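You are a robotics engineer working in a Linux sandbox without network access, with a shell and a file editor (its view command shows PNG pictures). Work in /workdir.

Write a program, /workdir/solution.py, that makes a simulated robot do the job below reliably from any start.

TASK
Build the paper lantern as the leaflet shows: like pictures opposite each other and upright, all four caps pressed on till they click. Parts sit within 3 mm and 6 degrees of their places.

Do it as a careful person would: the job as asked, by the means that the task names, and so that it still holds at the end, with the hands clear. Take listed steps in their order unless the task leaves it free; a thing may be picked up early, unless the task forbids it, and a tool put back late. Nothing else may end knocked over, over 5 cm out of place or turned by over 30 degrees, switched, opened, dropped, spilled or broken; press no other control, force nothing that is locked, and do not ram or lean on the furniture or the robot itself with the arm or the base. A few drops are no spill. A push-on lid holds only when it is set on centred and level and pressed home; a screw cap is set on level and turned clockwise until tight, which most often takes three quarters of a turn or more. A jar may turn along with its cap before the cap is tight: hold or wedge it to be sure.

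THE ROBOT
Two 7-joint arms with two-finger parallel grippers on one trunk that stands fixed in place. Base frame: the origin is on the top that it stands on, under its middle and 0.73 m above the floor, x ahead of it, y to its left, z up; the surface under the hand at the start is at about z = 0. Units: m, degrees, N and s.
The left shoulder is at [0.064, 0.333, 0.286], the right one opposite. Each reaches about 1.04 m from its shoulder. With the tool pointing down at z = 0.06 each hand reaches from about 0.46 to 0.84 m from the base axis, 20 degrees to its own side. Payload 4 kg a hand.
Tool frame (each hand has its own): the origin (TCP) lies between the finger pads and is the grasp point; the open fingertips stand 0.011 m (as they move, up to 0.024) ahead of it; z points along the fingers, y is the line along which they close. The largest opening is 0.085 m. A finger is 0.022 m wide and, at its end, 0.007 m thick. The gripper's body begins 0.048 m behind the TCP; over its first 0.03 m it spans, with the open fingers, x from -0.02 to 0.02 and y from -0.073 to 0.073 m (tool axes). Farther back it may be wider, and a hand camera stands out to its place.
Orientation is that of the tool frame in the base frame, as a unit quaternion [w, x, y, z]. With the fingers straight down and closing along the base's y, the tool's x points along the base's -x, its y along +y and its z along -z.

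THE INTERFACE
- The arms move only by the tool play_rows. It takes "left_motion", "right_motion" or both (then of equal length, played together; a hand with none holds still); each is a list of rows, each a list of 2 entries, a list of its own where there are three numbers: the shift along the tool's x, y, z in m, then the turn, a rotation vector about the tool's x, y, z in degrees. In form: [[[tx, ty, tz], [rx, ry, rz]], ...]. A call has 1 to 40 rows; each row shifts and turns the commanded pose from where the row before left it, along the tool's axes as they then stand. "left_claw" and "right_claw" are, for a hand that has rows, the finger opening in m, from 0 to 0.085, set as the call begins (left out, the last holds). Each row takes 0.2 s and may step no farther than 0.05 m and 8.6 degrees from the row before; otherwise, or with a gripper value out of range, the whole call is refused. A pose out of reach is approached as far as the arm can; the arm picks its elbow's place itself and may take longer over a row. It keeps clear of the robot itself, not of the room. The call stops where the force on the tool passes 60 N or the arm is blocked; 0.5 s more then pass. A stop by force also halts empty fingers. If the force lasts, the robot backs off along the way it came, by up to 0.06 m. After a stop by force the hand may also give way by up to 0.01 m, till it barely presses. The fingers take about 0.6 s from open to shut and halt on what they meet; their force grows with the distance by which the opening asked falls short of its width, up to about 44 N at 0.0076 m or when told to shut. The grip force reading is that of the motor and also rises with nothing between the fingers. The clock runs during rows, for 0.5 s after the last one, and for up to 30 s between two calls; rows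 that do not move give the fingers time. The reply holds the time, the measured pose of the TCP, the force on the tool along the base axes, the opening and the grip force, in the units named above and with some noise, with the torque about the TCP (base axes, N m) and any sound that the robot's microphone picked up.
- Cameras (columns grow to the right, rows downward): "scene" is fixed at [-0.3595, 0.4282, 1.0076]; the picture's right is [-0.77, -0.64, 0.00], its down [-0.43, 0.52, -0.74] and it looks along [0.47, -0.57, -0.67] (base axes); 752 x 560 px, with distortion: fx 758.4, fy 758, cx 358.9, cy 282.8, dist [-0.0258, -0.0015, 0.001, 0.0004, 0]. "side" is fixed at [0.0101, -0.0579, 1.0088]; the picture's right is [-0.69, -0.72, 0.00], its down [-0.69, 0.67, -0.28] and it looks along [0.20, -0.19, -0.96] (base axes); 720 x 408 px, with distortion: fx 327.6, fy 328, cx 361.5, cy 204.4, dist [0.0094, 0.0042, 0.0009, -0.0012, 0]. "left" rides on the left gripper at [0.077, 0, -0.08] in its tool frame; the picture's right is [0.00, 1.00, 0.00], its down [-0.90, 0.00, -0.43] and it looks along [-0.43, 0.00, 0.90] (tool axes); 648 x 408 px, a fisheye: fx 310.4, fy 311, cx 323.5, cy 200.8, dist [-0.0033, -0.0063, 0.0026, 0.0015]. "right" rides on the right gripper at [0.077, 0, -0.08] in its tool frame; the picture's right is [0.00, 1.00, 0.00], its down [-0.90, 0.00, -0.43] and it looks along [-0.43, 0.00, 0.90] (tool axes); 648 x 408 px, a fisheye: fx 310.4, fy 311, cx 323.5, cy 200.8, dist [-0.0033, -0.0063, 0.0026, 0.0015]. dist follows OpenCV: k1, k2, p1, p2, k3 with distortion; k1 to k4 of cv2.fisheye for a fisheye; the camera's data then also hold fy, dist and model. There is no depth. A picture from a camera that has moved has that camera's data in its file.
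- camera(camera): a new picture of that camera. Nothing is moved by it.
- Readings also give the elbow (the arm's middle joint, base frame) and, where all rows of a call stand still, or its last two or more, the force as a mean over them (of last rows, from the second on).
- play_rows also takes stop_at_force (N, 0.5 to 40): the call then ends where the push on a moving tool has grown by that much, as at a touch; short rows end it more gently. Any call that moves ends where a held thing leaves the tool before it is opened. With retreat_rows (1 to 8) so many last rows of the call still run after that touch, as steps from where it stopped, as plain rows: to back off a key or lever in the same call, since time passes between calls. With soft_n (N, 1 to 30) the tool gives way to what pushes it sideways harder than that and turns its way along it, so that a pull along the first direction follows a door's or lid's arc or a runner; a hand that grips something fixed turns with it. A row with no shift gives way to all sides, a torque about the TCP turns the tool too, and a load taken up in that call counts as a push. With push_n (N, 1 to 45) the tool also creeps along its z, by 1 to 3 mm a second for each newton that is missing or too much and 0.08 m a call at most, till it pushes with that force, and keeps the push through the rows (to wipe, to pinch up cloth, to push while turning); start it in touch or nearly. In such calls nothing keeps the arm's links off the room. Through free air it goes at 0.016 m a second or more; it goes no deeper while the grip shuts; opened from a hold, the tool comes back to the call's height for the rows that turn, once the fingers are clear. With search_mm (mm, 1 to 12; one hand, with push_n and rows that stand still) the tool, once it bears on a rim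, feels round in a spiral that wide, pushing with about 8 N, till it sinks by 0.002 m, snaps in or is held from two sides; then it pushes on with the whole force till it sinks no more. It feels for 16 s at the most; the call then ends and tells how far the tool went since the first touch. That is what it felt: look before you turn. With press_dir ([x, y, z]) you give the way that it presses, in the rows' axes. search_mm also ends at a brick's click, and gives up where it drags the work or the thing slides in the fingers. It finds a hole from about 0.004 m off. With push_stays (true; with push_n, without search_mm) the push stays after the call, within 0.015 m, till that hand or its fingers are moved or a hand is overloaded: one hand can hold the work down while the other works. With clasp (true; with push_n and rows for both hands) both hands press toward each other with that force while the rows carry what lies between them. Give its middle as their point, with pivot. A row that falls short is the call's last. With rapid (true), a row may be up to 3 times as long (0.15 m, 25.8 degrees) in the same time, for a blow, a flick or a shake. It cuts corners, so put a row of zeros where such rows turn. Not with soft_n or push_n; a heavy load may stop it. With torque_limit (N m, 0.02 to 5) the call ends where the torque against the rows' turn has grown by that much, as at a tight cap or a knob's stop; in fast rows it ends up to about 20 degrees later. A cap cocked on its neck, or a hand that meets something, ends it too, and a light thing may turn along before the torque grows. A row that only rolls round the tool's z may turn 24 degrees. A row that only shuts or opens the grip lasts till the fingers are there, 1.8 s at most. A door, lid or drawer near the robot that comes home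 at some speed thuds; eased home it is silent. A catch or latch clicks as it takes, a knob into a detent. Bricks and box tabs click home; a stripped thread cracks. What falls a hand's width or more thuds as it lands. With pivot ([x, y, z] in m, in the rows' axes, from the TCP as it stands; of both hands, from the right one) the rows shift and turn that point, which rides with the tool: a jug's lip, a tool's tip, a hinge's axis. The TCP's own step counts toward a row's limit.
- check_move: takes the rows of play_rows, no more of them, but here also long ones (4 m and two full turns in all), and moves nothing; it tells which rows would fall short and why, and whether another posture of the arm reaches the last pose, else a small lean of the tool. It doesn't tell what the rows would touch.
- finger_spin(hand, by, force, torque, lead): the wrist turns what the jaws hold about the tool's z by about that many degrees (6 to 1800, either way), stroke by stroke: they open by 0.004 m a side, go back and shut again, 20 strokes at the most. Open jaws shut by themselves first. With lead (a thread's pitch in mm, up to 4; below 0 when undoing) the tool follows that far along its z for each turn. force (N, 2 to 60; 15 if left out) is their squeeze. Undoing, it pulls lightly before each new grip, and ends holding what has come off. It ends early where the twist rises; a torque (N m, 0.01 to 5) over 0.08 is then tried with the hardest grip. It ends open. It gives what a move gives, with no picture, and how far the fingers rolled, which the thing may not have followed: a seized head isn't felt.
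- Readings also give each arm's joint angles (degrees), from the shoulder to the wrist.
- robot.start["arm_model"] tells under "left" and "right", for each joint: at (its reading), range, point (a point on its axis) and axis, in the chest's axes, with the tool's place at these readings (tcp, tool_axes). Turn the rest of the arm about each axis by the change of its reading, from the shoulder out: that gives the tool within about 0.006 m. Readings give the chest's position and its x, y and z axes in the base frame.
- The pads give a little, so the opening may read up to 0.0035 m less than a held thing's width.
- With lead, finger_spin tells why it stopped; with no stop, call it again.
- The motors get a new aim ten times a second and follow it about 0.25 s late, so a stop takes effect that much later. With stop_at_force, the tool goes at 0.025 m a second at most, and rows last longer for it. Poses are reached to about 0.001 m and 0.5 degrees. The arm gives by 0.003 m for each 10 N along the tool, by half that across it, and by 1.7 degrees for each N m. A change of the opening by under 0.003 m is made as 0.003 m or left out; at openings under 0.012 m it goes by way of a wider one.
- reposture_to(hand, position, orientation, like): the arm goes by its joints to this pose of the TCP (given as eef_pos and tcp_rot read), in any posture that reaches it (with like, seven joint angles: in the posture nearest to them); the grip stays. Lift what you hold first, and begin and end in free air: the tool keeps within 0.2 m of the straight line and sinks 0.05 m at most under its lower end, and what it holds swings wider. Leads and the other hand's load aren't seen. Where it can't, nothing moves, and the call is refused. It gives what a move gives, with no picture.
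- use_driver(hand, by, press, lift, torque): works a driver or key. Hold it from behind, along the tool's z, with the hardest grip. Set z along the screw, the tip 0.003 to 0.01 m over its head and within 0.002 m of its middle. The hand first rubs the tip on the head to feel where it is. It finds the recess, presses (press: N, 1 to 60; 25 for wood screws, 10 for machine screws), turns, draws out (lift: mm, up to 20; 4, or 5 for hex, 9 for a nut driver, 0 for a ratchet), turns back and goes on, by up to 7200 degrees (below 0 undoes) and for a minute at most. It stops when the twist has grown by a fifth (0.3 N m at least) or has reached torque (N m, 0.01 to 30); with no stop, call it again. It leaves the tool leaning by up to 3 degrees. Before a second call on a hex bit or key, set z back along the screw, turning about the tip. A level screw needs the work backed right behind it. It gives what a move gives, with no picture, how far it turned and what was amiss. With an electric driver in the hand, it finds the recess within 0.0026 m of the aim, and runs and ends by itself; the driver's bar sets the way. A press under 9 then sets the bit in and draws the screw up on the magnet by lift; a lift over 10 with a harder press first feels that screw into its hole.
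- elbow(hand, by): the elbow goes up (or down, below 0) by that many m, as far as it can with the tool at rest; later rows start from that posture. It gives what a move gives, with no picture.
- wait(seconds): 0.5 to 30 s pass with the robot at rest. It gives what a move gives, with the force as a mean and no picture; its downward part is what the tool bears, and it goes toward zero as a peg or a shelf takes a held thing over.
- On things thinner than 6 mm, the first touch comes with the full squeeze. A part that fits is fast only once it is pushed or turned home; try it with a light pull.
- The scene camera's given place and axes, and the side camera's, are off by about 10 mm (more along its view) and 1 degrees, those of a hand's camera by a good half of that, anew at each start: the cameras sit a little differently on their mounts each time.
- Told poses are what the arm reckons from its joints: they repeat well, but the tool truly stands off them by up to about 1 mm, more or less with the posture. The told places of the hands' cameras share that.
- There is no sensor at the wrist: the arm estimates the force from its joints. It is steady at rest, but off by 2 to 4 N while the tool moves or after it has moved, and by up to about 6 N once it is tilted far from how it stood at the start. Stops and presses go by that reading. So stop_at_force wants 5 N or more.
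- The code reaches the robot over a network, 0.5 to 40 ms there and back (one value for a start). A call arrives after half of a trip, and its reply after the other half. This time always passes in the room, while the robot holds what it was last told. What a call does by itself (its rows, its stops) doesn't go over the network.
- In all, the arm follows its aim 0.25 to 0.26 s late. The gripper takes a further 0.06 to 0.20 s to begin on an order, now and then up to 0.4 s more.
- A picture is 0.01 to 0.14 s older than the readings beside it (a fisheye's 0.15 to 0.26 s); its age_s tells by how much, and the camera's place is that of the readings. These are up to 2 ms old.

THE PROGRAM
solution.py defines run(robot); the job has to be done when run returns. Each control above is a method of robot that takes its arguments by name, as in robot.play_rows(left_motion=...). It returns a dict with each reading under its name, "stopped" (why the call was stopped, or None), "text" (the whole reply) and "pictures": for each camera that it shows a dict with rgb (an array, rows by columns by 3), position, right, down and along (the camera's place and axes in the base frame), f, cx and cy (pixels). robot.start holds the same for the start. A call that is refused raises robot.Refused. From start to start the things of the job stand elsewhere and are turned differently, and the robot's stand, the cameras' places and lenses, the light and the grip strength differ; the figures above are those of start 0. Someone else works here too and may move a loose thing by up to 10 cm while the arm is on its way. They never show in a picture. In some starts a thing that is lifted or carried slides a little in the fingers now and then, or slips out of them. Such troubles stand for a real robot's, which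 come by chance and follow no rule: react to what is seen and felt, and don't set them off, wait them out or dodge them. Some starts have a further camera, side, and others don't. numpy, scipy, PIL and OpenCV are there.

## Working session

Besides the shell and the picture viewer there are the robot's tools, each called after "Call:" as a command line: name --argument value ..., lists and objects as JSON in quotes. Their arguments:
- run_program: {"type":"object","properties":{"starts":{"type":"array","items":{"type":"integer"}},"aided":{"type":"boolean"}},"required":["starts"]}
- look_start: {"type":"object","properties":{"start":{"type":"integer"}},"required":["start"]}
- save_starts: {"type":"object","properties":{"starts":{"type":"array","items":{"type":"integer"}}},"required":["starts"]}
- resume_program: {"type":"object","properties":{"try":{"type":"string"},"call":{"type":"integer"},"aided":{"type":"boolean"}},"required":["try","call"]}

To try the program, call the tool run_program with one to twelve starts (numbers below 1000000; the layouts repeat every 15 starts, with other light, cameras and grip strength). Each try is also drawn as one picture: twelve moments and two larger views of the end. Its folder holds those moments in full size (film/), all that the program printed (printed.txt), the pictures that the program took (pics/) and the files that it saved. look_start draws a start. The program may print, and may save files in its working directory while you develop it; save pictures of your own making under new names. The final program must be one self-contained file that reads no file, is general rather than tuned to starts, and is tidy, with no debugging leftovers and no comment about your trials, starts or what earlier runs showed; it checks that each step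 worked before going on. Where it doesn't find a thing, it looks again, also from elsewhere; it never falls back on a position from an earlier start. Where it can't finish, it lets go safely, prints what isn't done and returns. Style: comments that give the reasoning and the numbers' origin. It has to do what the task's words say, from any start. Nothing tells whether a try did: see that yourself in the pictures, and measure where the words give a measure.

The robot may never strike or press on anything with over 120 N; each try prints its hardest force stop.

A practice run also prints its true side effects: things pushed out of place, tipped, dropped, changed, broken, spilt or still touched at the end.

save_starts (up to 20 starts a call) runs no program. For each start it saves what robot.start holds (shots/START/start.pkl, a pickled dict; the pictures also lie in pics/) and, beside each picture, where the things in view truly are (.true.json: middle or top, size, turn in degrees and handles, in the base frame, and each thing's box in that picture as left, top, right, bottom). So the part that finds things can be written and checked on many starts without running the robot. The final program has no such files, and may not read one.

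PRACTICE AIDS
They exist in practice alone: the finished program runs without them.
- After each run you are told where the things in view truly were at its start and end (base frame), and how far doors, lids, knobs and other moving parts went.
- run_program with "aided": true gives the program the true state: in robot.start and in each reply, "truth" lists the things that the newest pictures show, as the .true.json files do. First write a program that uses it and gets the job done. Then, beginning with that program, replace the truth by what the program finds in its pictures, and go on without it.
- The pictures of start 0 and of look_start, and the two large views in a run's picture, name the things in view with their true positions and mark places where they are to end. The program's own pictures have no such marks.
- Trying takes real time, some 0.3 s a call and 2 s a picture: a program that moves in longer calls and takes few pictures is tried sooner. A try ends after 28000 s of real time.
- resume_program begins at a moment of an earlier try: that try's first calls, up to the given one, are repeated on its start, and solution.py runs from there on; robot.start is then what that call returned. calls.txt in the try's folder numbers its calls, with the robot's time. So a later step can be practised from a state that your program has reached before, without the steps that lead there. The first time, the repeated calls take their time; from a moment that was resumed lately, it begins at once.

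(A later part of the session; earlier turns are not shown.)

Call:
run_program --starts '[4,13]' --aided true

```text
start 4: the program ran to its end; ended at 225 s after 143 calls; force stops 0; side effects: none; picture: runs/014_start4/film.png
truly, at the start (base frame, m): lantern base middle [0.105, -0.169, 0.013], turned -96.0 degrees; battery candle middle [-0.049, -0.154, 0.036], turned 4.0 degrees; grooved post middle [0.178, -0.407, 0.095], turned -61.0 degrees; grooved post middle [0.202, -0.451, 0.095], turned 29.0 degrees; grooved post middle [0.226, -0.495, 0.095], turned -61.0 degrees; grooved post middle [0.25, -0.538, 0.095], turned -151.0 degrees; toadstool panel middle [0.098, 0.025, 0.071], turned -92.0 degrees; fir panel middle [0.143, 0.023, 0.071], turned -92.0 degrees; toadstool panel middle [0.233, 0.02, 0.071], turned -92.0 degrees; fir panel middle [0.188, 0.022, 0.071], turned -92.0 degrees; crown frame middle [0.032, -0.529, 0.006], turned 106.0 degrees; post cap middle [-0.027, -0.314, 0.011], turned -84.0 degrees; post cap middle [0.26, -0.26, 0.011], turned 152.0 degrees; post cap middle [0.247, -0.12, 0.011], turned 151.0 degrees; post cap middle [-0.108, -0.333, 0.011], turned -5.0 degrees; paper lantern leaflet middle [0.407, -0.204, 0.133], turned -90.0 degrees
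truly, at the end (base frame, m): lantern base middle [0.105, -0.169, 0.013], turned -96.0 degrees; battery candle middle [-0.049, -0.154, 0.036], turned 4.0 degrees; grooved post middle [0.178, -0.407, 0.095], turned -61.0 degrees; grooved post middle [0.202, -0.451, 0.095], turned 29.0 degrees; grooved post middle [0.226, -0.495, 0.095], turned -61.0 degrees; grooved post middle [0.25, -0.538, 0.095], turned -151.0 degrees; toadstool panel middle [0.098, 0.025, 0.071], turned -92.0 degrees; fir panel middle [0.143, 0.023, 0.071], turned -92.0 degrees; toadstool panel middle [0.233, 0.02, 0.071], turned -92.0 degrees; fir panel middle [0.188, 0.022, 0.071], turned -92.0 degrees; crown frame middle [0.032, -0.529, 0.006], turned 106.0 degrees; post cap middle [-0.027, -0.314, 0.011], turned -84.0 degrees; post cap middle [0.26, -0.26, 0.011], turned 152.0 degrees; post cap middle [0.247, -0.12, 0.011], turned 151.0 degrees; post cap middle [-0.108, -0.333, 0.011], turned -5.0 degrees; panel rack middle [0.164, 0.023, 0.014], turned -92.0 degrees

start 13: the program ran to its end; ended at 199 s after 137 calls; force stops 0; side effects: none; picture: runs/014_start13/film.png
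truly, at the start (base frame, m): lantern base middle [0.419, -0.026, 0.013], turned -153.0 degrees; battery candle middle [0.648, -0.116, 0.036], turned -33.0 degrees; grooved post middle [0.352, 0.154, 0.095], turned 88.0 degrees; grooved post middle [0.354, 0.204, 0.095], turned 178.0 degrees; grooved post middle [0.355, 0.254, 0.095], turned 88.0 degrees; grooved post middle [0.357, 0.304, 0.095], turned -2.0 degrees; toadstool panel middle [0.572, -0.233, 0.071], turned 95.0 degrees; fir panel middle [0.527, -0.238, 0.071], turned 95.0 degrees; toadstool panel middle [0.438, -0.246, 0.071], turned 95.0 degrees; fir panel middle [0.482, -0.242, 0.071], turned 95.0 degrees; crown frame middle [0.546, 0.299, 0.006], turned -64.0 degrees; post cap middle [0.629, 0.076, 0.011], turned -90.0 degrees; post cap middle [0.561, 0.015, 0.011], turned 172.0 degrees; post cap middle [0.609, 0.03, 0.011], turned -119.0 degrees; post cap middle [0.416, 0.284, 0.011], turned -79.0 degrees; panel rack middle [0.507, -0.239, 0.014], turned 95.0 degrees
truly, at the end (base frame, m): lantern base middle [0.419, -0.026, 0.013], turned -153.0 degrees; battery candle middle [0.648, -0.116, 0.036], turned -33.0 degrees; grooved post middle [0.352, 0.154, 0.095], turned 88.0 degrees; grooved post middle [0.354, 0.204, 0.095], turned 178.0 degrees; grooved post middle [0.355, 0.254, 0.095], turned 88.0 degrees; grooved post middle [0.357, 0.304, 0.095], turned -2.0 degrees; toadstool panel middle [0.572, -0.233, 0.071], turned 95.0 degrees; fir panel middle [0.527, -0.238, 0.071], turned 95.0 degrees; toadstool panel middle [0.438, -0.246, 0.071], turned 95.0 degrees; fir panel middle [0.482, -0.242, 0.071], turned 95.0 degrees; crown frame middle [0.546, 0.299, 0.006], turned -64.0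 degrees; post cap middle [0.629, 0.076, 0.011], turned -90.0 degrees; post cap middle [0.561, 0.015, 0.011], turned 172.0 degrees; post cap middle [0.609, 0.03, 0.011], turned -119.0 degrees; post cap middle [0.416, 0.284, 0.011], turned -79.0 degrees; panel rack middle [0.507, -0.239, 0.014], turned 95.0 degrees
```

```bash
cd /workdir; cat runs/013_start*/printed.txt | cut -c1-500 | grep -v '^ *$'
```

```text
cat: 'runs/013_start*/printed.txt': No such file or directory
```

```bash
cd /workdir; cat runs/014_start*/printed.txt | cut -c1-420 | grep -v '^ *$' | grep -v -E "fit calibrate (post|panel) rack"
```

```text
  [2] play_rows  ["left joints allow a turn about the tool's z of: [30.0, -320.0]"] [0.363, 0.1628, 0.4503] F [2.2, -0.3, -1.4] 0.0853 0.1
  [4] play_rows  ["right joints allow a turn about the tool's z of: [350.0, -40.0]"] [0.4051, -0.3111, 0.4506] F [-1.1, -0.1, 0.3] 0.0853 0.0
  [8] play_rows  ["left joints allow a turn about the tool's z of: [140.0, -280.0]"] [0.2312, 0.0131, 0.4277] F [1.7, 1.0, 0.2] 0.0853 0.0
  [9] play_rows  ["left joints allow a turn about the tool's z of: [140.0, -280.0]"] [0.2315, 0.0133, 0.4278] F [1.7, 1.1, 0.3] 0.0853 0.1
  [13] play_rows  ["left joints allow a turn about the tool's z of: [70.0, -280.0]"] [0.3986, 0.2067, 0.43] F [0.3, 0.7, 0.1] 0.0853 0.1
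  [14] play_rows  ["left joints allow a turn about the tool's z of: [70.0, -280.0]"] [0.3984, 0.207, 0.4302] F [0.4, 0.8, 0.1] 0.0853 0.0
  [17] play_rows  ["left joints allow a turn about the tool's z of: [70.0, -290.0]"] [0.3849, 0.4829, 0.4293] F [1.3, 1.0, -1.1] 0.0853 0.0
  [18] play_rows  ["left joints allow a turn about the tool's z of: [70.0, -290.0]"] [0.3848, 0.4821, 0.4292] F [1.8, 1.2, -0.9] 0.0853 0.1
  [21] play_rows  ["left joints allow a turn about the tool's z of: [60.0, -310.0]"] [0.1836, 0.669, 0.4309] F [1.4, 1.6, -0.8] 0.0853 0.0
  [22] play_rows  ["left joints allow a turn about the tool's z of: [60.0, -310.0]"] [0.1835, 0.669, 0.4309] F [1.5, 1.6, -0.9] 0.0853 0.0
  [26] play_rows  ["right joints allow a turn about the tool's z of: [60.0, -310.0]"] [0.2312, -0.012, 0.4283] F [-1.8, 0.2, 0.8] 0.0853 0.1
  [27] play_rows  ["right joints allow a turn about the tool's z of: [60.0, -310.0]"] [0.2316, -0.0122, 0.4286] F [-1.9, 0.2, 0.9] 0.0853 0.0
  [31] play_rows  ["right joints allow a turn about the tool's z of: [70.0, -280.0]"] [0.3983, -0.2072, 0.4298] F [-1.0, -0.4, 0.2] 0.0853 0.1
  [32] play_rows  ["right joints allow a turn about the tool's z of: [70.0, -280.0]"] [0.3982, -0.2072, 0.43] F [-1.0, -0.4, 0.1] 0.0853 0.2
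  [35] play_rows  ["right joints allow a turn about the tool's z of: [70.0, -280.0]"] [0.3862, -0.483, 0.4287] F [-0.9, 0.1, 0.7] 0.0853 0.1
  [36] play_rows  ["right joints allow a turn about the tool's z of: [70.0, -280.0]"] [0.3864, -0.4824, 0.4287] F [-0.9, 0.1, 0.7] 0.0853 0.1
  [39] play_rows  ["right joints allow a turn about the tool's z of: [80.0, -280.0]"] [0.1831, -0.6679, 0.4299] F [-0.1, -1.7, 1.2] 0.0853 0.1
  [40] play_rows  ["right joints allow a turn about the tool's z of: [80.0, -280.0]"] [0.183, -0.6679, 0.4299] F [-0.1, -1.6, 1.1] 0.0853 0.1
    [41] fit calibrate base(1) v8 share 0.91/595 moved [ 0.6 -5.2  0. ] [ 0.   0.  -0.7] vs truth [-0.3  1.6  0.1] mm 0.5 deg tilt 0 
    [41] fit calibrate crown(1) v8 share 0.94/583 moved [-6.7 -4.8  0. ] [ 0.   0.  -0.6] vs truth [-0.6  1.5  0.1] mm 0.3 deg tilt 0 
  [43] play_rows  ["right joints allow a turn about the tool's z of: [50.0, -360.0]"] [0.4211, -0.0251, 0.2946] F [-0.3, -0.7, 1.9] 0.0853 0.0
  [44] play_rows  ["right joints allow a turn about the tool's z of: [50.0, -360.0]"] [0.4213, -0.0256, 0.2949] F [-0.4, -0.7, 1.8] 0.0853 0.0
  [47] play_rows  ["right joints allow a turn about the tool's z of: [100.0, -360.0]"] [0.4187, -0.0249, 0.1554] F [-1.2, 0.6, 1.2] 0.0853 0.2
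  [48] play_rows  ["right joints allow a turn about the tool's z of: [100.0, -360.0]"] [0.4188, -0.0248, 0.1555] F [-1.2, 0.6, 1.3] 0.0853 0.1
  [51] play_rows  ["right joints allow a turn about the tool's z of: [190.0, -270.0]"] [0.4189, -0.0242, 0.1553] F [-1.8, -0.8, 1.0] 0.0853 0.3
  [52] play_rows  ["right joints allow a turn about the tool's z of: [190.0, -270.0]"] [0.4189, -0.0242, 0.1555] F [-1.8, -0.7, 1.0] 0.0853 0.0
  [55] play_rows  ["right joints allow a turn about the tool's z of: [280.0, -180.0]"] [0.4189, -0.0247, 0.1559] F [-0.9, -1.0, 0.4] 0.0853 0.0
  [56] play_rows  ["right joints allow a turn about the tool's z of: [280.0, -180.0]"] [0.419, -0.0247, 0.156] F [-0.9, -1.0, 0.3] 0.0853 0.1
  [59] play_rows  ["right joints allow a turn about the tool's z of: [360.0, -90.0]"] [0.4192, -0.0249, 0.1559] F [0.4, 0.1, 0.5] 0.0853 0.0
  [60] play_rows  ["right joints allow a turn about the tool's z of: [360.0, -90.0]"] [0.4192, -0.0248, 0.1561] F [0.4, 0.1, 0.5] 0.0853 0.0
  [63] play_rows  ["right joints allow a turn about the tool's z of: [310.0, -80.0]"] [0.3237, -0.1065, 0.4502] F [-0.4, -0.3, 0.8] 0.0853 0.0
  [66] play_rows  ["right joints allow a turn about the tool's z of: [280.0, -180.0]"] [0.4191, -0.025, 0.2955] F [-1.2, 0.1, 0.2] 0.0853 0.1
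  [67] play_rows  ["right joints allow a turn about the tool's z of: [280.0, -180.0]"] [0.4188, -0.0251, 0.2959] F [-1.5, 0.2, 0.1] 0.0853 0.0
    [68] fit calibrate base(1) v10 share 0.98/2177 moved [ 0.  -0.9  0. ] [ 0.  0. -0.] vs truth [0.2 0.9 0.1] mm 0.5 deg tilt 0 
    [68] fit calibrate crown(1) v10 share 0.91/537 moved [ 0.6 -0.3  0. ] [ 0.   0.  -0.5] vs truth [0.1 1.5 0.1] mm -0.2 deg tilt 0 
    [68] fit calibrate base(1) v10 share 0.98/2177 moved [ 0. -0.  0.] [ 0.  0. -0.] vs truth [0.2 0.9 0.1] mm 0.5 deg tilt 0 
    [68] fit calibrate crown(1) v10 share 0.91/538 moved [-0.  0.  0.] [ 0.  0. -0.] vs truth [0.1 1.5 0.1] mm -0.2 deg tilt 0 
  [70] play_rows  ["right joints allow a turn about the tool's z of: [220.0, -120.0]"] [0.3237, -0.1047, 0.4501] F [-1.5, -0.8, 1.4] 0.0853 0.0
  [73] play_rows  ["left joints allow a turn about the tool's z of: [80.0, -320.0]"] [0.4188, -0.0252, 0.2939] F [1.1, -0.5, -0.3] 0.0853 0.1
  [74] play_rows  ["left joints allow a turn about the tool's z of: [80.0, -320.0]"] [0.419, -0.0247, 0.2942] F [1.2, -0.4, -0.1] 0.0853 0.0
  [77] play_rows  ["left joints allow a turn about the tool's z of: [80.0, -310.0]"] [0.3059, 0.0867, 0.4499] F [0.2, -1.0, -0.4] 0.0853 0.1
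  [80] play_rows  ["left joints allow a turn about the tool's z of: [90.0, -360.0]"] [0.4185, -0.0269, 0.1565] F [0.6, 0.0, -1.0] 0.0853 0.1
  [81] play_rows  ["left joints allow a turn about the tool's z of: [90.0, -360.0]"] [0.4186, -0.0268, 0.157] F [0.6, 0.4, -1.1] 0.0853 0.0
  [84] play_rows  ["left joints allow a turn about the tool's z of: [180.0, -270.0]"] [0.4195, -0.0257, 0.1558] F [1.6, -0.7, -0.5] 0.0853 0.1
  [85] play_rows  ["left joints allow a turn about the tool's z of: [180.0, -270.0]"] [0.4196, -0.0257, 0.1561] F [1.4, -0.8, -0.6] 0.0853 0.0
  [88] play_rows  ["left joints allow a turn about the tool's z of: [270.0, -180.0]"] [0.4189, -0.0249, 0.1556] F [1.0, -0.1, -0.6] 0.0853 0.1
  [89] play_rows  ["left joints allow a turn about the tool's z of: [270.0, -180.0]"] [0.4189, -0.0249, 0.1557] F [1.1, -0.1, -0.5] 0.0853 0.1
  [92] play_rows  ["left joints allow a turn about the tool's z of: [210.0, -170.0]"] [0.3061, 0.0862, 0.4506] F [0.7, 0.0, -0.9] 0.0853 0.0
  [95] play_rows  ["left joints allow a turn about the tool's z of: [360.0, -90.0]"] [0.4186, -0.0264, 0.1559] F [0.7, 0.4, -0.7] 0.0853 0.1
  [96] play_rows  ["left joints allow a turn about the tool's z of: [360.0, -90.0]"] [0.4187, -0.0264, 0.1564] F [0.7, 0.6, -1.0] 0.0853 0.0
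  [99] play_rows  ["left joints allow a turn about the tool's z of: [260.0, -140.0]"] [0.4199, -0.0247, 0.2958] F [1.4, 0.1, -0.5] 0.0853 0.2
  [100] play_rows  ["left joints allow a turn about the tool's z of: [260.0, -140.0]"] [0.4199, -0.0247, 0.2955] F [1.5, -0.1, -0.5] 0.0853 0.0
    [101] fit calibrate base(1) v10 share 0.98/2080 moved [-0.3 -0.4  0. ] [ 0.   0.  -0.1] vs truth [0.1 0.3 0.1] mm 0.3 deg tilt 0 
    [101] fit calibrate crown(1) v10 share 0.87/1041 moved [ 0.2 -0.7  0. ] [0.  0.  0.1] vs truth [0.5 0.9 0.1] mm -0.1 deg tilt 0 
    [101] fit calibrate base(1) v10 share 0.98/2080 moved [ 0. -0.  0.] [ 0.  0. -0.] vs truth [0.1 0.3 0.1] mm 0.3 deg tilt 0 
    [101] fit calibrate crown(1) v10 share 0.86/1039 moved [ 0. -0.  0.] [0. 0. 0.] vs truth [0.6 0.9 0.1] mm -0.1 deg tilt 0 
    [101] fit calibrate base(1) v20 share 0.98/4257 moved [0.2 0.2 0. ] [0.  0.  0.1] vs truth [0.1 0.6 0.1] mm 0.4 deg tilt 0 
    [101] fit calibrate crown(1) v20 share 0.87/1578 moved [-0.1  0.2  0. ] [ 0.   0.  -0.1] vs truth [0.4 1.  0.1] mm -0.1 deg tilt 0 
  mount left [ 3.506 -2.339 -6.936] [-0.09   0.124  0.271]
  mount right [-2.127 -0.461 -1.045] [0.484 0.06  0.568]
leaflet [ 0.185 -0.028  0.   ] 89.1
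panel rack [ 0.503 -0.24   0.   ] 95.0
panel [ 0.571 -0.234  0.006] 95.0
panel [ 0.526 -0.238  0.006] 95.0
panel [ 0.481 -0.242  0.006] 95.0
panel [ 0.436 -0.246  0.006] 95.0
post rack [0.354 0.23  0.   ] 88.0
post [0.352 0.155 0.01 ] 88.0
post [0.353 0.205 0.01 ] 88.0
post [0.355 0.255 0.01 ] 88.0
post [0.357 0.305 0.01 ] 88.0
base [ 0.419 -0.025  0.   ] 27.4
crown [0.546 0.3   0.   ] 25.9
paper box [0.098 0.539 0.   ] 79.1
candle [ 0.648 -0.116  0.   ] -1.7
cap [0.63  0.076 0.   ] 0.3
cap [0.609 0.03  0.   ] -0.2
cap [0.561 0.015 0.   ] -0.3
cap [0.416 0.284 0.   ] -0.2
  [103] play_rows  ["left joints allow a turn about the tool's z of: [230.0, -120.0]"] [0.3263, 0.2793, 0.2389] F [1.9, 1.0, -0.5] 0.0853 0.0
  [104] play_rows  ["left joints allow a turn about the tool's z of: [230.0, -120.0]"] [0.3264, 0.2791, 0.2389] F [2.0, 0.8, -0.4] 0.0853 0.1
  [107] play_rows  ["left joints allow a turn about the tool's z of: [290.0, -180.0]"] [0.3828, 0.1792, 0.2381] F [0.3, 0.3, 0.6] 0.0853 0.0
  [108] play_rows  ["left joints allow a turn about the tool's z of: [290.0, -180.0]"] [0.3829, 0.1792, 0.2382] F [0.6, 0.2, 0.5] 0.0853 0.1
grooves 2 [0.    0.    0.    0.008] [ 0.     0.     0.    26.023]
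grooves 2 [ 0.008  0.     0.    -0.02 ] [10.225  0.     0.    29.322]
grooves 2 [ 1.405  0.    -0.095 -0.007] [15.866  0.     2.988 22.074]
grooves 2 [ 0.959 -0.037 -0.007  1.236] [20.835  3.677 10.492 13.194]
  [111] play_rows  ["left joints allow a turn about the tool's z of: [240.0, -100.0]"] [0.3042, 0.2013, 0.2384] F [1.5, 1.4, -1.0] 0.0853 0.1
  [112] play_rows  ["left joints allow a turn about the tool's z of: [240.0, -100.0]"] [0.3044, 0.2013, 0.2382] F [1.5, 1.5, -1.0] 0.0853 0.2
grooves 3 [0.    0.    0.    0.008] [ 0.    0.    0.   25.78]
grooves 3 [ 0.     0.    -0.019  0.021] [ 0.     0.    29.261 10.214]
grooves 3 [ 1.394  0.    -0.036 -0.008] [15.9    0.    20.464 21.929]
grooves 3 [ 1.255  0.962 -0.033  0.017] [12.936 20.96   3.576 26.821]
  [115] play_rows  ["left joints allow a turn about the tool's z of: [310.0, -130.0]"] [0.4039, 0.2581, 0.2377] F [0.4, -1.0, -0.6] 0.0853 0.2
  [116] play_rows  ["left joints allow a turn about the tool's z of: [310.0, -130.0]"] [0.4036, 0.2579, 0.2379] F [0.5, -1.1, -0.4] 0.0853 0.0
grooves 4 [1.434 0.    0.    0.003] [25.329  0.     0.    30.577]
grooves 4 [ 0.     0.    -0.019  0.014] [ 0.     0.    39.074 28.852]
grooves 4 [ 1.307  0.    -0.038 -0.005] [25.727  0.    20.433 39.974]
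grooves 4 [ 1.133  0.959 -0.038  0.015] [43.663 20.945  3.693 26.331]
  [119] play_rows  ["left joints allow a turn about the tool's z of: [230.0, -120.0]"] [0.4053, 0.3222, 0.4501] F [-0.1, 0.0, -0.5] 0.0853 0.0
  [122] play_rows  ["right joints allow a turn about the tool's z of: [170.0, -230.0]"] [0.445, -0.2405, 0.2367] F [-1.0, -0.6, -0.1] 0.0853 0.1
  [123] play_rows  ["right joints allow a turn about the tool's z of: [170.0, -230.0]"] [0.4451, -0.2405, 0.2368] F [-1.0, -0.6, -0.1] 0.0853 0.1
  [126] play_rows  ["right joints allow a turn about the tool's z of: [180.0, -210.0]"] [0.5597, -0.2393, 0.2381] F [-1.1, -0.5, 1.4] 0.0853 0.0
  [127] play_rows  ["right joints allow a turn about the tool's z of: [180.0, -210.0]"] [0.5597, -0.2393, 0.2383] F [-1.1, -0.4, 1.4] 0.0853 0.0
  [130] play_rows  ["right joints allow a turn about the tool's z of: [150.0, -230.0]"] [0.4524, -0.21, 0.239] F [-0.5, -1.5, -0.1] 0.0853 0.0
  [131] play_rows  ["right joints allow a turn about the tool's z of: [150.0, -230.0]"] [0.4528, -0.2102, 0.2389] F [-0.5, -1.5, -0.2] 0.0853 0.0
  [134] play_rows  ["right joints allow a turn about the tool's z of: [160.0, -250.0]"] [0.551, -0.2673, 0.238] F [-0.3, -1.8, 0.7] 0.0853 0.0
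  [135] play_rows  ["right joints allow a turn about the tool's z of: [160.0, -250.0]"] [0.5509, -0.2671, 0.2381] F [-0.3, -1.8, 0.7] 0.0853 0.0
leaflet None [ 0.185 -0.028  0.   ] 89.1 
panel rack None [ 0.502 -0.239  0.   ] 95.2 vs truth [-4.8 -0.  -0. ] mm 0.2 deg tilt 0 
panel toadstool [ 0.571 -0.232  0.006] 95.2 vs truth [-1.7  0.7 -0. ] mm 0.2 deg tilt 2 toadstool
panel fir [ 0.526 -0.236  0.006] 95.3 vs truth [-1.8  1.6  0. ] mm 0.3 deg tilt 2 fir
panel fir [ 0.479 -0.241  0.006] 94.9 vs truth [-2.6  0.5  0. ] mm -0.1 deg tilt 2 fir
panel toadstool [ 0.436 -0.245  0.006] 95.4 vs truth [-3.1  0.6 -0. ] mm 0.4 deg tilt 2 toadstool
post rack None [0.354 0.229 0.   ] 88.0 
post None [0.351 0.155 0.01 ] 87.2 vs truth [-0.5  0.1 -0.5] mm -0.8 deg tilt 0 
post None [0.353 0.204 0.01 ] 178.1 vs truth [-0.7  0.3 -0.5] mm 0.1 deg tilt 0 
post None [0.355 0.254 0.01 ] 87.6 vs truth [-0.   0.2 -0.5] mm -0.4 deg tilt 0 
post None [0.357 0.304 0.01 ] -2.4 vs truth [-0.3  0.2 -0.5] mm -0.4 deg tilt 0 
base None [ 0.419 -0.025  0.   ] 27.4 vs truth [0.1 0.6 0.1] mm 0.4 deg tilt 0 
crown None [0.546 0.3   0.   ] 25.9 vs truth [0.4 1.  0.1] mm -0.1 deg tilt 0 
paper box None [0.098 0.539 0.   ] 79.1 
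candle None [ 0.648 -0.116  0.   ] -1.7 vs truth [-0.3 -0.4  0. ] mm 0.3 deg tilt 0 
cap None [0.63  0.076 0.   ] 0.3 vs truth [ 0.9 -0.   0. ] mm 0.3 deg tilt 0 
cap None [0.609 0.03  0.   ] -0.2 vs truth [0.  0.1 0. ] mm -0.2 deg tilt 0 
cap None [0.561 0.015 0.   ] -0.3 vs truth [ 0.2 -0.   0. ] mm -0.3 deg tilt 0 
cap None [0.416 0.284 0.   ] -0.2 vs truth [-0.3  0.4  0. ] mm -0.2 deg tilt 0 
real time 108 s, cpu 31 s
  [2] play_rows  ["left joints allow a turn about the tool's z of: [30.0, -320.0]", 'head pan, tilt: [-31.2, 63.5]'] [0.3287, 0.1122, 0.4501] F [1.0, -0.2, -0.8] 0.0852 0.1
  [4] play_rows  ["right joints allow a turn about the tool's z of: [60.0, -330.0]", 'head pan, tilt: [-31.2, 63.5]'] [0.3824, -0.4566, 0.4496] F [-0.3, 1.0, -0.2] 0.0852 0.1
  [5] reposture_to  ['head pan, tilt: [-31.2, 63.5]'] [0.1496, -0.6642, 0.4501] F [0.9, -0.4, -1.0] 0.0852 0.0
  [6] reposture_to  ['head pan, tilt: [-31.2, 63.5]'] [0.1495, 0.6645, 0.4499] F [1.7, 0.5, -2.3] 0.0852 0.1
  [8] play_rows  ["left joints allow a turn about the tool's z of: [140.0, -280.0]", 'head pan, tilt: [-31.2, 63.5]'] [0.2303, 0.0128, 0.4317] F [0.3, -0.1, -1.7] 0.0852 0.0
  [9] play_rows  ["left joints allow a turn about the tool's z of: [140.0, -280.0]", 'head pan, tilt: [-31.2, 63.5]'] [0.2305, 0.013, 0.4317] F [0.4, -0.2, -1.6] 0.0852 0.0
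  [11] reposture_to  ['head pan, tilt: [-31.2, 63.5]'] [0.4059, 0.3086, 0.45] F [0.2, -0.9, -0.2] 0.0852 0.0
  [13] play_rows  ["left joints allow a turn about the tool's z of: [70.0, -280.0]", 'head pan, tilt: [-31.2, 63.5]'] [0.398, 0.2072, 0.4301] F [1.4, -0.3, -2.4] 0.0852 0.0
  [14] play_rows  ["left joints allow a turn about the tool's z of: [70.0, -280.0]", 'head pan, tilt: [-31.2, 63.5]'] [0.3979, 0.2073, 0.4302] F [1.5, -0.4, -2.3] 0.0852 0.1
  [17] play_rows  ["left joints allow a turn about the tool's z of: [70.0, -290.0]", 'head pan, tilt: [-31.2, 63.5]'] [0.385, 0.4825, 0.4296] F [1.1, -0.4, -1.7] 0.0852 0.2
< truncated lines 139-143 >
... [-31.2, 63.5]'] [0.2301, -0.0128, 0.4302] F [0.3, 1.5, -0.8] 0.0852 0.1
  [27] play_rows  ["right joints allow a turn about the tool's z of: [60.0, -310.0]", 'head pan, tilt: [-31.2, 63.5]'] [0.23, -0.0128, 0.4302] F [0.4, 1.6, -0.9] 0.0852 0.0
  [29] reposture_to  ['head pan, tilt: [-31.2, 63.5]'] [0.3387, -0.1242, 0.4502] F [-0.7, 1.6, -2.2] 0.0852 0.0
  [31] play_rows  ["right joints allow a turn about the tool's z of: [70.0, -280.0]", 'head pan, tilt: [-31.2, 63.5]'] [0.3981, -0.2068, 0.4307] F [-0.2, -1.0, -0.9] 0.0852 0.1
  [32] play_rows  ["right joints allow a turn about the tool's z of: [70.0, -280.0]", 'head pan, tilt: [-31.2, 63.5]'] [0.398, -0.2068, 0.4307] F [-0.2, -0.8, -1.0] 0.0852 0.1
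  [35] play_rows  ["right joints allow a turn about the tool's z of: [80.0, -280.0]", 'head pan, tilt: [-31.2, 63.5]'] [0.3873, -0.4825, 0.4292] F [1.7, 0.8, 1.2] 0.0852 0.0
  [36] play_rows  ["right joints allow a turn about the tool's z of: [80.0, -280.0]", 'head pan, tilt: [-31.2, 63.5]'] [0.3879, -0.4817, 0.4293] F [1.6, 0.8, 1.3] 0.0852 0.1
  [39] play_rows  ["right joints allow a turn about the tool's z of: [80.0, -280.0]", 'head pan, tilt: [-31.2, 63.5]'] [0.1819, -0.6672, 0.4304] F [-0.3, -0.3, -2.0] 0.0852 0.1
  [40] play_rows  ["right joints allow a turn about the tool's z of: [80.0, -280.0]", 'head pan, tilt: [-31.2, 63.5]'] [0.1822, -0.667, 0.4304] F [-0.2, -0.4, -1.9] 0.0852 0.1
    [41] fit calibrate base(1) v8 share 0.91/406 moved [ 2.8 -0.9  0. ] [0.  0.  0.5] vs truth [-0.4  0.3  0.1] mm -0.1 deg tilt 0 
    [41] fit calibrate crown(1) v8 share 0.97/581 moved [ 3.5 -3.3  0. ] [0.  0.  0.5] vs truth [-0.2 -0.8  0.1] mm -0.4 deg tilt 0 
  [43] play_rows  ["right joints allow a turn about the tool's z of: [130.0, -360.0]", 'head pan, tilt: [-31.2, 63.5]'] [0.1033, -0.1701, 0.2942] F [0.2, -1.0, 1.1] 0.0852 0.1
  [44] play_rows  ["right joints allow a turn about the tool's z of: [130.0, -360.0]", 'head pan, tilt: [-31.2, 63.5]'] [0.1037, -0.1701, 0.2943] F [0.3, -0.9, 1.0] 0.0852 0.0
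  [47] play_rows  ["right joints allow a turn about the tool's z of: [30.0, -360.0]", 'head pan, tilt: [-31.2, 63.5]'] [0.1051, -0.1413, 0.1535] F [-1.2, 0.5, -1.3] 0.0852 0.1
  [48] play_rows  ["right joints allow a turn about the tool's z of: [30.0, -360.0]", 'head pan, tilt: [-31.2, 63.5]'] [0.1052, -0.1412, 0.1536] F [-1.2, 0.6, -1.1] 0.0852 0.1
  [51] play_rows  ["right joints allow a turn about the tool's z of: [120.0, -330.0]", 'head pan, tilt: [-31.2, 63.5]'] [0.1041, -0.141, 0.1537] F [-1.7, -0.7, 0.3] 0.0852 0.1
  [52] play_rows  ["right joints allow a turn about the tool's z of: [120.0, -330.0]", 'head pan, tilt: [-31.2, 63.5]'] [0.1041, -0.141, 0.1537] F [-1.8, -0.8, 0.1] 0.0852 0.0
  [55] play_rows  ["right joints allow a turn about the tool's z of: [120.0, -270.0]", 'head pan, tilt: [-31.2, 63.5]'] [0.1188, 0.0122, 0.4493] F [-1.1, -1.0, -0.1] 0.0852 0.0
  [56] reposture_to  ['head pan, tilt: [-31.2, 63.5]'] [0.1784, -0.0045, 0.4504] F [-1.2, -0.6, -1.4] 0.0852 0.0
  [58] play_rows  ["right joints allow a turn about the tool's z of: [220.0, -240.0]", 'head pan, tilt: [-31.2, 63.5]'] [0.1054, -0.1417, 0.1527] F [0.4, 0.6, 0.8] 0.0852 0.1
  [59] play_rows  ["right joints allow a turn about the tool's z of: [220.0, -240.0]", 'head pan, tilt: [-31.2, 63.5]'] [0.1055, -0.1413, 0.153] F [0.1, 0.6, 0.8] 0.0852 0.1
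  [62] play_rows  ["right joints allow a turn about the tool's z of: [310.0, -150.0]", 'head pan, tilt: [-31.2, 63.5]'] [0.1045, -0.1421, 0.1529] F [0.2, 1.6, 0.8] 0.0852 0.0
  [63] play_rows  ["right joints allow a turn about the tool's z of: [310.0, -150.0]", 'head pan, tilt: [-31.2, 63.5]'] [0.1045, -0.1421, 0.153] F [0.3, 1.7, 0.7] 0.0852 0.0
  [66] play_rows  ["right joints allow a turn about the tool's z of: [280.0, -190.0]", 'head pan, tilt: [-31.2, 63.5]'] [0.1041, -0.1681, 0.2966] F [-0.4, 2.0, -1.7] 0.0852 0.1
  [67] play_rows  ["right joints allow a turn about the tool's z of: [280.0, -190.0]", 'head pan, tilt: [-31.2, 63.5]'] [0.1041, -0.168, 0.2964] F [-0.5, 2.1, -1.8] 0.0852 0.2
    [68] fit calibrate base(1) v10 share 0.95/2032 moved [0.3 0.1 0. ] [0. 0. 0.] vs truth [-0.5  0.6  0.1] mm -0.1 deg tilt 0 
    [68] fit calibrate crown(1) v10 share 0.94/604 moved [ 0.1 -0.2  0. ] [0.  0.  0.1] vs truth [-0.  -1.   0.1] mm -0.3 deg tilt 0 
    [68] fit calibrate base(1) v10 share 0.95/2032 moved [-0. -0.  0.] [0. 0. 0.] vs truth [-0.5  0.6  0.1] mm -0.1 deg tilt 0 
    [68] fit calibrate crown(1) v10 share 0.94/604 moved [0. 0. 0.] [ 0.  0. -0.] vs truth [-0.  -1.   0.1] mm -0.3 deg tilt 0 
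  [70] play_rows  ["right joints allow a turn about the tool's z of: [220.0, -130.0]", 'head pan, tilt: [-31.2, 63.5]'] [0.1502, 0.0046, 0.4497] F [-0.7, 0.0, -1.4] 0.0852 0.1
  [71] reposture_to  ['head pan, tilt: [-31.2, 63.5]'] [0.1496, -0.6648, 0.4502] F [-0.1, 1.2, -0.6] 0.0852 0.1
  [73] play_rows  ["left joints allow a turn about the tool's z of: [90.0, -300.0]", 'head pan, tilt: [-31.2, 63.5]'] [0.1064, -0.1687, 0.2952] F [1.8, -0.2, -1.4] 0.0852 0.1
  [74] play_rows  ["left joints allow a turn about the tool's z of: [90.0, -300.0]", 'head pan, tilt: [-31.2, 63.5]'] [0.1069, -0.1687, 0.2955] F [1.7, -0.3, -1.4] 0.0852 0.0
  [77] play_rows  ["left joints allow a turn about the tool's z of: [90.0, -290.0]", 'head pan, tilt: [-31.2, 63.5]'] [0.0925, -0.0142, 0.4497] F [-0.4, -0.5, -1.1] 0.0852 0.0
  [78] reposture_to  ['head pan, tilt: [-31.2, 63.5]'] [0.1785, 0.0044, 0.451] F [0.2, 0.8, -0.9] 0.0852 0.1
  [80] play_rows  ["left joints allow a turn about the tool's z of: [100.0, -220.0]", 'head pan, tilt: [-31.2, 63.5]'] [0.1024, -0.1685, 0.1559] F [0.1, 0.1, -1.9] 0.0852 0.0
  [81] play_rows  ["left joints allow a turn about the tool's z of: [100.0, -220.0]", 'head pan, tilt: [-31.2, 63.5]'] [0.1026, -0.1684, 0.1564] F [0.5, 0.0, -1.5] 0.0852 0.1
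  [84] play_rows  ["left joints allow a turn about the tool's z of: [170.0, -100.0]", 'head pan, tilt: [-31.2, 63.5]'] [0.0815, -0.1555, 0.1536] F [0.1, -0.5, -1.2] 0.0852 0.0
  [85] play_rows  ["left joints allow a turn about the tool's z of: [170.0, -100.0]", 'head pan, tilt: [-31.2, 63.5]'] [0.0816, -0.1555, 0.1532] F [0.2, -0.5, -1.2] 0.0852 0.0
  [88] play_rows  ["left joints allow a turn about the tool's z of: [280.0, -30.0]", 'head pan, tilt: [-31.2, 63.5]'] [0.1049, -0.1686, 0.1551] F [0.3, -0.3, 0.0] 0.0852 0.1
  [89] play_rows  ["left joints allow a turn about the tool's z of: [280.0, -30.0]", 'head pan, tilt: [-31.2, 63.5]'] [0.1048, -0.1684, 0.1553] F [0.2, -0.2, 0.0] 0.0852 0.2
  [92] play_rows  ["left joints allow a turn about the tool's z of: [360.0, 0.0]", 'head pan, tilt: [-31.2, 63.5]'] [0.1048, -0.168, 0.1569] F [0.8, 0.4, -0.3] 0.0852 0.1
  [93] play_rows  ["left joints allow a turn about the tool's z of: [360.0, 0.0]", 'head pan, tilt: [-31.2, 63.5]'] [0.1046, -0.1681, 0.1568] F [0.7, 0.3, -0.3] 0.0852 0.0
  [96] play_rows  ["left joints allow a turn about the tool's z of: [310.0, -80.0]", 'head pan, tilt: [-31.2, 63.5]'] [0.0923, -0.0142, 0.4501] F [1.2, -0.7, -0.7] 0.0852 0.1
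  [97] reposture_to  ['head pan, tilt: [-31.2, 63.5]'] [0.1781, 0.0049, 0.4501] F [1.1, -0.5, -0.7] 0.0852 0.1
  [99] play_rows  ["left joints allow a turn about the tool's z of: [270.0, -130.0]", 'head pan, tilt: [-31.2, 63.5]'] [0.1042, -0.1682, 0.2953] F [0.4, -0.5, -1.1] 0.0852 0.0
  [100] play_rows  ["left joints allow a turn about the tool's z of: [270.0, -130.0]", 'head pan, tilt: [-31.2, 63.5]'] [0.104, -0.1681, 0.2958] F [0.5, -0.6, -1.2] 0.0852 0.0
    [101] fit calibrate base(1) v10 share 0.98/2046 moved [0.2 0.6 0. ] [ 0.   0.  -0.4] vs truth [-1.   0.9  0.1] mm -0.4 deg tilt 0 
    [101] fit calibrate crown(1) v10 share 0.95/144 moved [-1.9  1.5  0. ] [ 0.   0.  -0.1] vs truth [-2.2 -0.   0.1] mm -0.5 deg tilt 0 
    [101] fit calibrate base(1) v10 share 0.98/2047 moved [ 0. -0.  0.] [ 0.  0. -0.] vs truth [-1.   0.9  0.1] mm -0.5 deg tilt 0 
    [101] fit calibrate crown(1) v10 share 0.95/145 moved [-0.2  0.2  0. ] [ 0.  0. -0.] vs truth [-2.4  0.1  0.1] mm -0.5 deg tilt 0 
    [101] fit calibrate base(1) v20 share 0.94/4078 moved [-0.2 -0.4  0. ] [0.  0.  0.3] vs truth [-0.6  0.7  0.1] mm -0.2 deg tilt 0 
    [101] fit calibrate crown(1) v20 share 0.93/757 moved [ 1.8 -1.5  0. ] [0.  0.  0.2] vs truth [-0.3 -0.9  0.1] mm -0.2 deg tilt 0 
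  mount left [-10.304  -2.719   9.628] [-0.35   0.613  1.134]
  mount right [-3.336  1.739 -2.831] [-0.231 -0.065 -0.625]
leaflet [ 0.409 -0.209  0.   ] -89.6
panel rack [0.167 0.024 0.   ] 87.9
panel [0.234 0.021 0.006] 87.9
panel [0.189 0.023 0.006] 87.9
panel [0.144 0.025 0.006] 87.9
panel [0.099 0.026 0.006] 87.9
post rack [ 0.214 -0.472  0.   ] 118.8
post [ 0.251 -0.538  0.01 ] 118.8
post [ 0.226 -0.494  0.01 ] 118.8
post [ 0.202 -0.451  0.01 ] 118.8
post [ 0.178 -0.407  0.01 ] 118.8
base [ 0.104 -0.168  0.   ] 83.8
crown [ 0.032 -0.53   0.   ] 15.8
paper box [ 0.448 -0.777  0.   ] 78.5
candle [-0.05  -0.154  0.   ] 0.9
cap [ 0.247 -0.119  0.   ] -0.2
cap [ 0.26 -0.26  0.  ] -0.4
cap [-0.108 -0.333  0.   ] -0.1
cap [-0.028 -0.314  0.   ] -0.4
  [103] play_rows  ["left joints allow a turn about the tool's z of: [230.0, -120.0]", 'head pan, tilt: [-31.2, 63.5]'] [0.0918, -0.0137, 0.45] F [0.7, 0.7, -1.0] 0.0852 0.1
  [104] reposture_to  ['head pan, tilt: [-31.2, 63.5]'] [0.1499, 0.665, 0.4499] F [2.3, -0.3, -1.5] 0.0852 0.1
  [106] play_rows  ["right joints allow a turn about the tool's z of: [110.0, -220.0]", 'head pan, tilt: [-31.2, 63.5]'] [0.1588, -0.4724, 0.2372] F [-0.5, 1.0, -0.4] 0.0852 0.1
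  [107] play_rows  ["right joints allow a turn about the tool's z of: [110.0, -220.0]", 'head pan, tilt: [-31.2, 63.5]'] [0.1588, -0.4727, 0.2374] F [-0.5, 0.9, -0.4] 0.0852 0.2
  [110] play_rows  ["right joints allow a turn about the tool's z of: [160.0, -270.0]", 'head pan, tilt: [-31.2, 63.5]'] [0.2627, -0.5011, 0.2383] F [-0.6, -0.1, 0.0] 0.0852 0.0
  [111] play_rows  ["right joints allow a turn about the tool's z of: [160.0, -270.0]", 'head pan, tilt: [-31.2, 63.5]'] [0.2626, -0.5012, 0.2383] F [-1.1, -0.7, 0.2] 0.0852 0.1
grooves 2 [-0.051  1.268  1.072 -0.045] [ 3.822 25.233 18.287  5.462]
grooves 2 [ 0.   -0.01  1.39  0.  ] [ 0.    34.147 15.512  0.   ]
grooves 2 [ 0.    -0.007  0.     0.   ] [ 0.    33.904  0.     0.   ]
grooves 2 [ 0.    -0.006  1.341  0.   ] [ 0.    24.417  4.38   0.   ]
  [114] play_rows  ["right joints allow a turn about the tool's z of: [140.0, -210.0]", 'head pan, tilt: [-31.2, 63.5]'] [0.1852, -0.5227, 0.2375] F [-2.5, 0.4, -1.4] 0.0852 0.0
  [115] play_rows  ["right joints allow a turn about the tool's z of: [140.0, -210.0]", 'head pan, tilt: [-31.2, 63.5]'] [0.1854, -0.5227, 0.2375] F [-2.4, 0.6, -1.5] 0.0852 0.0
grooves 3 [ 1.191  1.088 -0.043 -0.052] [64.654 18.09   5.676  3.646]
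grooves 3 [ 1.34   0.     0.    -0.007] [18.285  0.     0.    64.699]
grooves 3 [-0.027  0.     0.    -0.004] [10.717  0.     0.    52.254]
grooves 3 [1.627 0.    0.    0.002] [23.437  0.     0.    33.868]
  [118] play_rows  ["right joints allow a turn about the tool's z of: [130.0, -260.0]", 'head pan, tilt: [-31.2, 63.5]'] [0.1153, 0.0528, 0.239] F [0.6, -0.2, -1.2] 0.0852 0.0
  [119] play_rows  ["right joints allow a turn about the tool's z of: [130.0, -260.0]", 'head pan, tilt: [-31.2, 63.5]'] [0.1162, 0.0524, 0.24] F [0.1, -0.4, -0.7] 0.0852 0.1
  [122] play_rows  ["right joints allow a turn about the tool's z of: [120.0, -260.0]", 'head pan, tilt: [-31.2, 63.5]'] [0.0187, 0.0141, 0.4502] F [-1.5, 1.2, -1.2] 0.0852 0.0
  [123] reposture_to  ['head pan, tilt: [-31.2, 63.5]'] [0.3114, -0.0914, 0.4506] F [-0.5, 2.1, -2.0] 0.0852 0.0
  [125] play_rows  ["right joints allow a turn about the tool's z of: [120.0, -320.0]", 'head pan, tilt: [-31.2, 63.5]'] [0.2495, 0.0236, 0.223] F [-0.2, -0.4, -0.9] 0.0852 0.0
  [126] play_rows  ["right joints allow a turn about the tool's z of: [120.0, -320.0]", 'head pan, tilt: [-31.2, 63.5]'] [0.2494, 0.0236, 0.2232] F [-0.2, -0.4, -0.7] 0.0852 0.0
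  [129] play_rows  ["right joints allow a turn about the tool's z of: [110.0, -290.0]", 'head pan, tilt: [-31.2, 63.5]'] [0.1182, 0.0522, 0.2381] F [-1.0, 0.2, -0.1] 0.0852 0.1
  [130] play_rows  ["right joints allow a turn about the tool's z of: [110.0, -290.0]", 'head pan, tilt: [-31.2, 63.5]'] [0.1183, 0.0521, 0.2379] F [-1.1, 0.2, -0.1] 0.0852 0.0
  [133] play_rows  ["right joints allow a turn about the tool's z of: [110.0, -360.0]", 'head pan, tilt: [-31.2, 63.5]'] [0.2395, -0.0187, 0.2228] F [-1.3, 1.0, -0.5] 0.0852 0.1
  [134] play_rows  ["right joints allow a turn about the tool's z of: [110.0, -360.0]", 'head pan, tilt: [-31.2, 63.5]'] [0.2395, -0.0186, 0.2228] F [-1.3, 1.2, -0.2] 0.0852 0.1
  [137] play_rows  ["right joints allow a turn about the tool's z of: [100.0, -250.0]", 'head pan, tilt: [-31.2, 63.5]'] [0.349, -0.1417, 0.4504] F [-0.2, -0.5, -0.8] 0.0852 0.0
  [138] reposture_to  ['head pan, tilt: [-31.2, 63.5]'] [0.1491, -0.6645, 0.45] F [-0.2, 0.2, 0.5] 0.0852 0.0
  [140] play_rows  ["left joints allow a turn about the tool's z of: [170.0, -300.0]", 'head pan, tilt: [-31.2, 63.5]'] [0.1176, 0.0521, 0.2353] F [2.4, 0.7, -2.1] 0.0852 0.0
  [141] play_rows  ["left joints allow a turn about the tool's z of: [170.0, -300.0]", 'head pan, tilt: [-31.2, 63.5]'] [0.1177, 0.0519, 0.2353] F [2.3, 0.7, -2.0] 0.0852 0.0
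leaflet None [ 0.409 -0.209  0.   ] -89.6 
panel rack None [0.167 0.023 0.   ] 87.9 vs truth [ 3.2 -0.1 -0. ] mm -0.1 deg tilt 0 
panel toadstool [0.231 0.021 0.006] 87.8 vs truth [0.3 0.6 0. ] mm -0.2 deg tilt 2 toadstool
panel fir [0.187 0.022 0.006] 87.7 vs truth [ 0.5 -0.1  0. ] mm -0.3 deg tilt 2 fir
panel fir [0.144 0.024 0.006] 88.2 vs truth [ 1.4  0.5 -0. ] mm 0.2 deg tilt 2 fir
panel toadstool [0.098 0.026 0.006] 88.2 vs truth [ 0.5  0.7 -0. ] mm 0.2 deg tilt 2 toadstool
post rack None [ 0.214 -0.473  0.   ] 119.0 
post None [ 0.25  -0.539  0.01 ] -151.8 vs truth [ 0.3 -0.7 -0.5] mm -0.8 deg tilt 0 
post None [ 0.226 -0.495  0.01 ] -61.3 vs truth [ 0.   0.4 -0.5] mm -0.3 deg tilt 0 
post None [ 0.202 -0.451  0.01 ] 28.3 vs truth [-0.5  0.2 -0.5] mm -0.7 deg tilt 0 
post None [ 0.177 -0.407  0.01 ] -62.4 vs truth [-0.6  0.5 -0.5] mm -1.4 deg tilt 0 
base None [ 0.104 -0.168  0.   ] 83.8 vs truth [-0.6  0.7  0.1] mm -0.2 deg tilt 0 
crown None [ 0.032 -0.53   0.   ] 15.8 vs truth [-0.3 -0.9  0.1] mm -0.2 deg tilt 0 
paper box None [ 0.448 -0.777  0.   ] 78.5 
candle None [-0.05  -0.154  0.   ] 0.9 vs truth [-0.6  0.3  0. ] mm -0.1 deg tilt 0 
cap None [ 0.247 -0.119  0.   ] -0.2 vs truth [-0.1  1.1  0. ] mm -0.2 deg tilt 0 
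cap None [ 0.26 -0.26  0.  ] -0.4 vs truth [-0.4 -0.1 -0. ] mm -0.4 deg tilt 0 
cap None [-0.108 -0.333  0.   ] -0.1 vs truth [-0.4  0.2  0. ] mm -0.1 deg tilt 0 
cap None [-0.028 -0.314  0.   ] -0.4 vs truth [-0.8  0.2  0. ] mm -0.4 deg tilt 0 
real time 119 s, cpu 31 s
```

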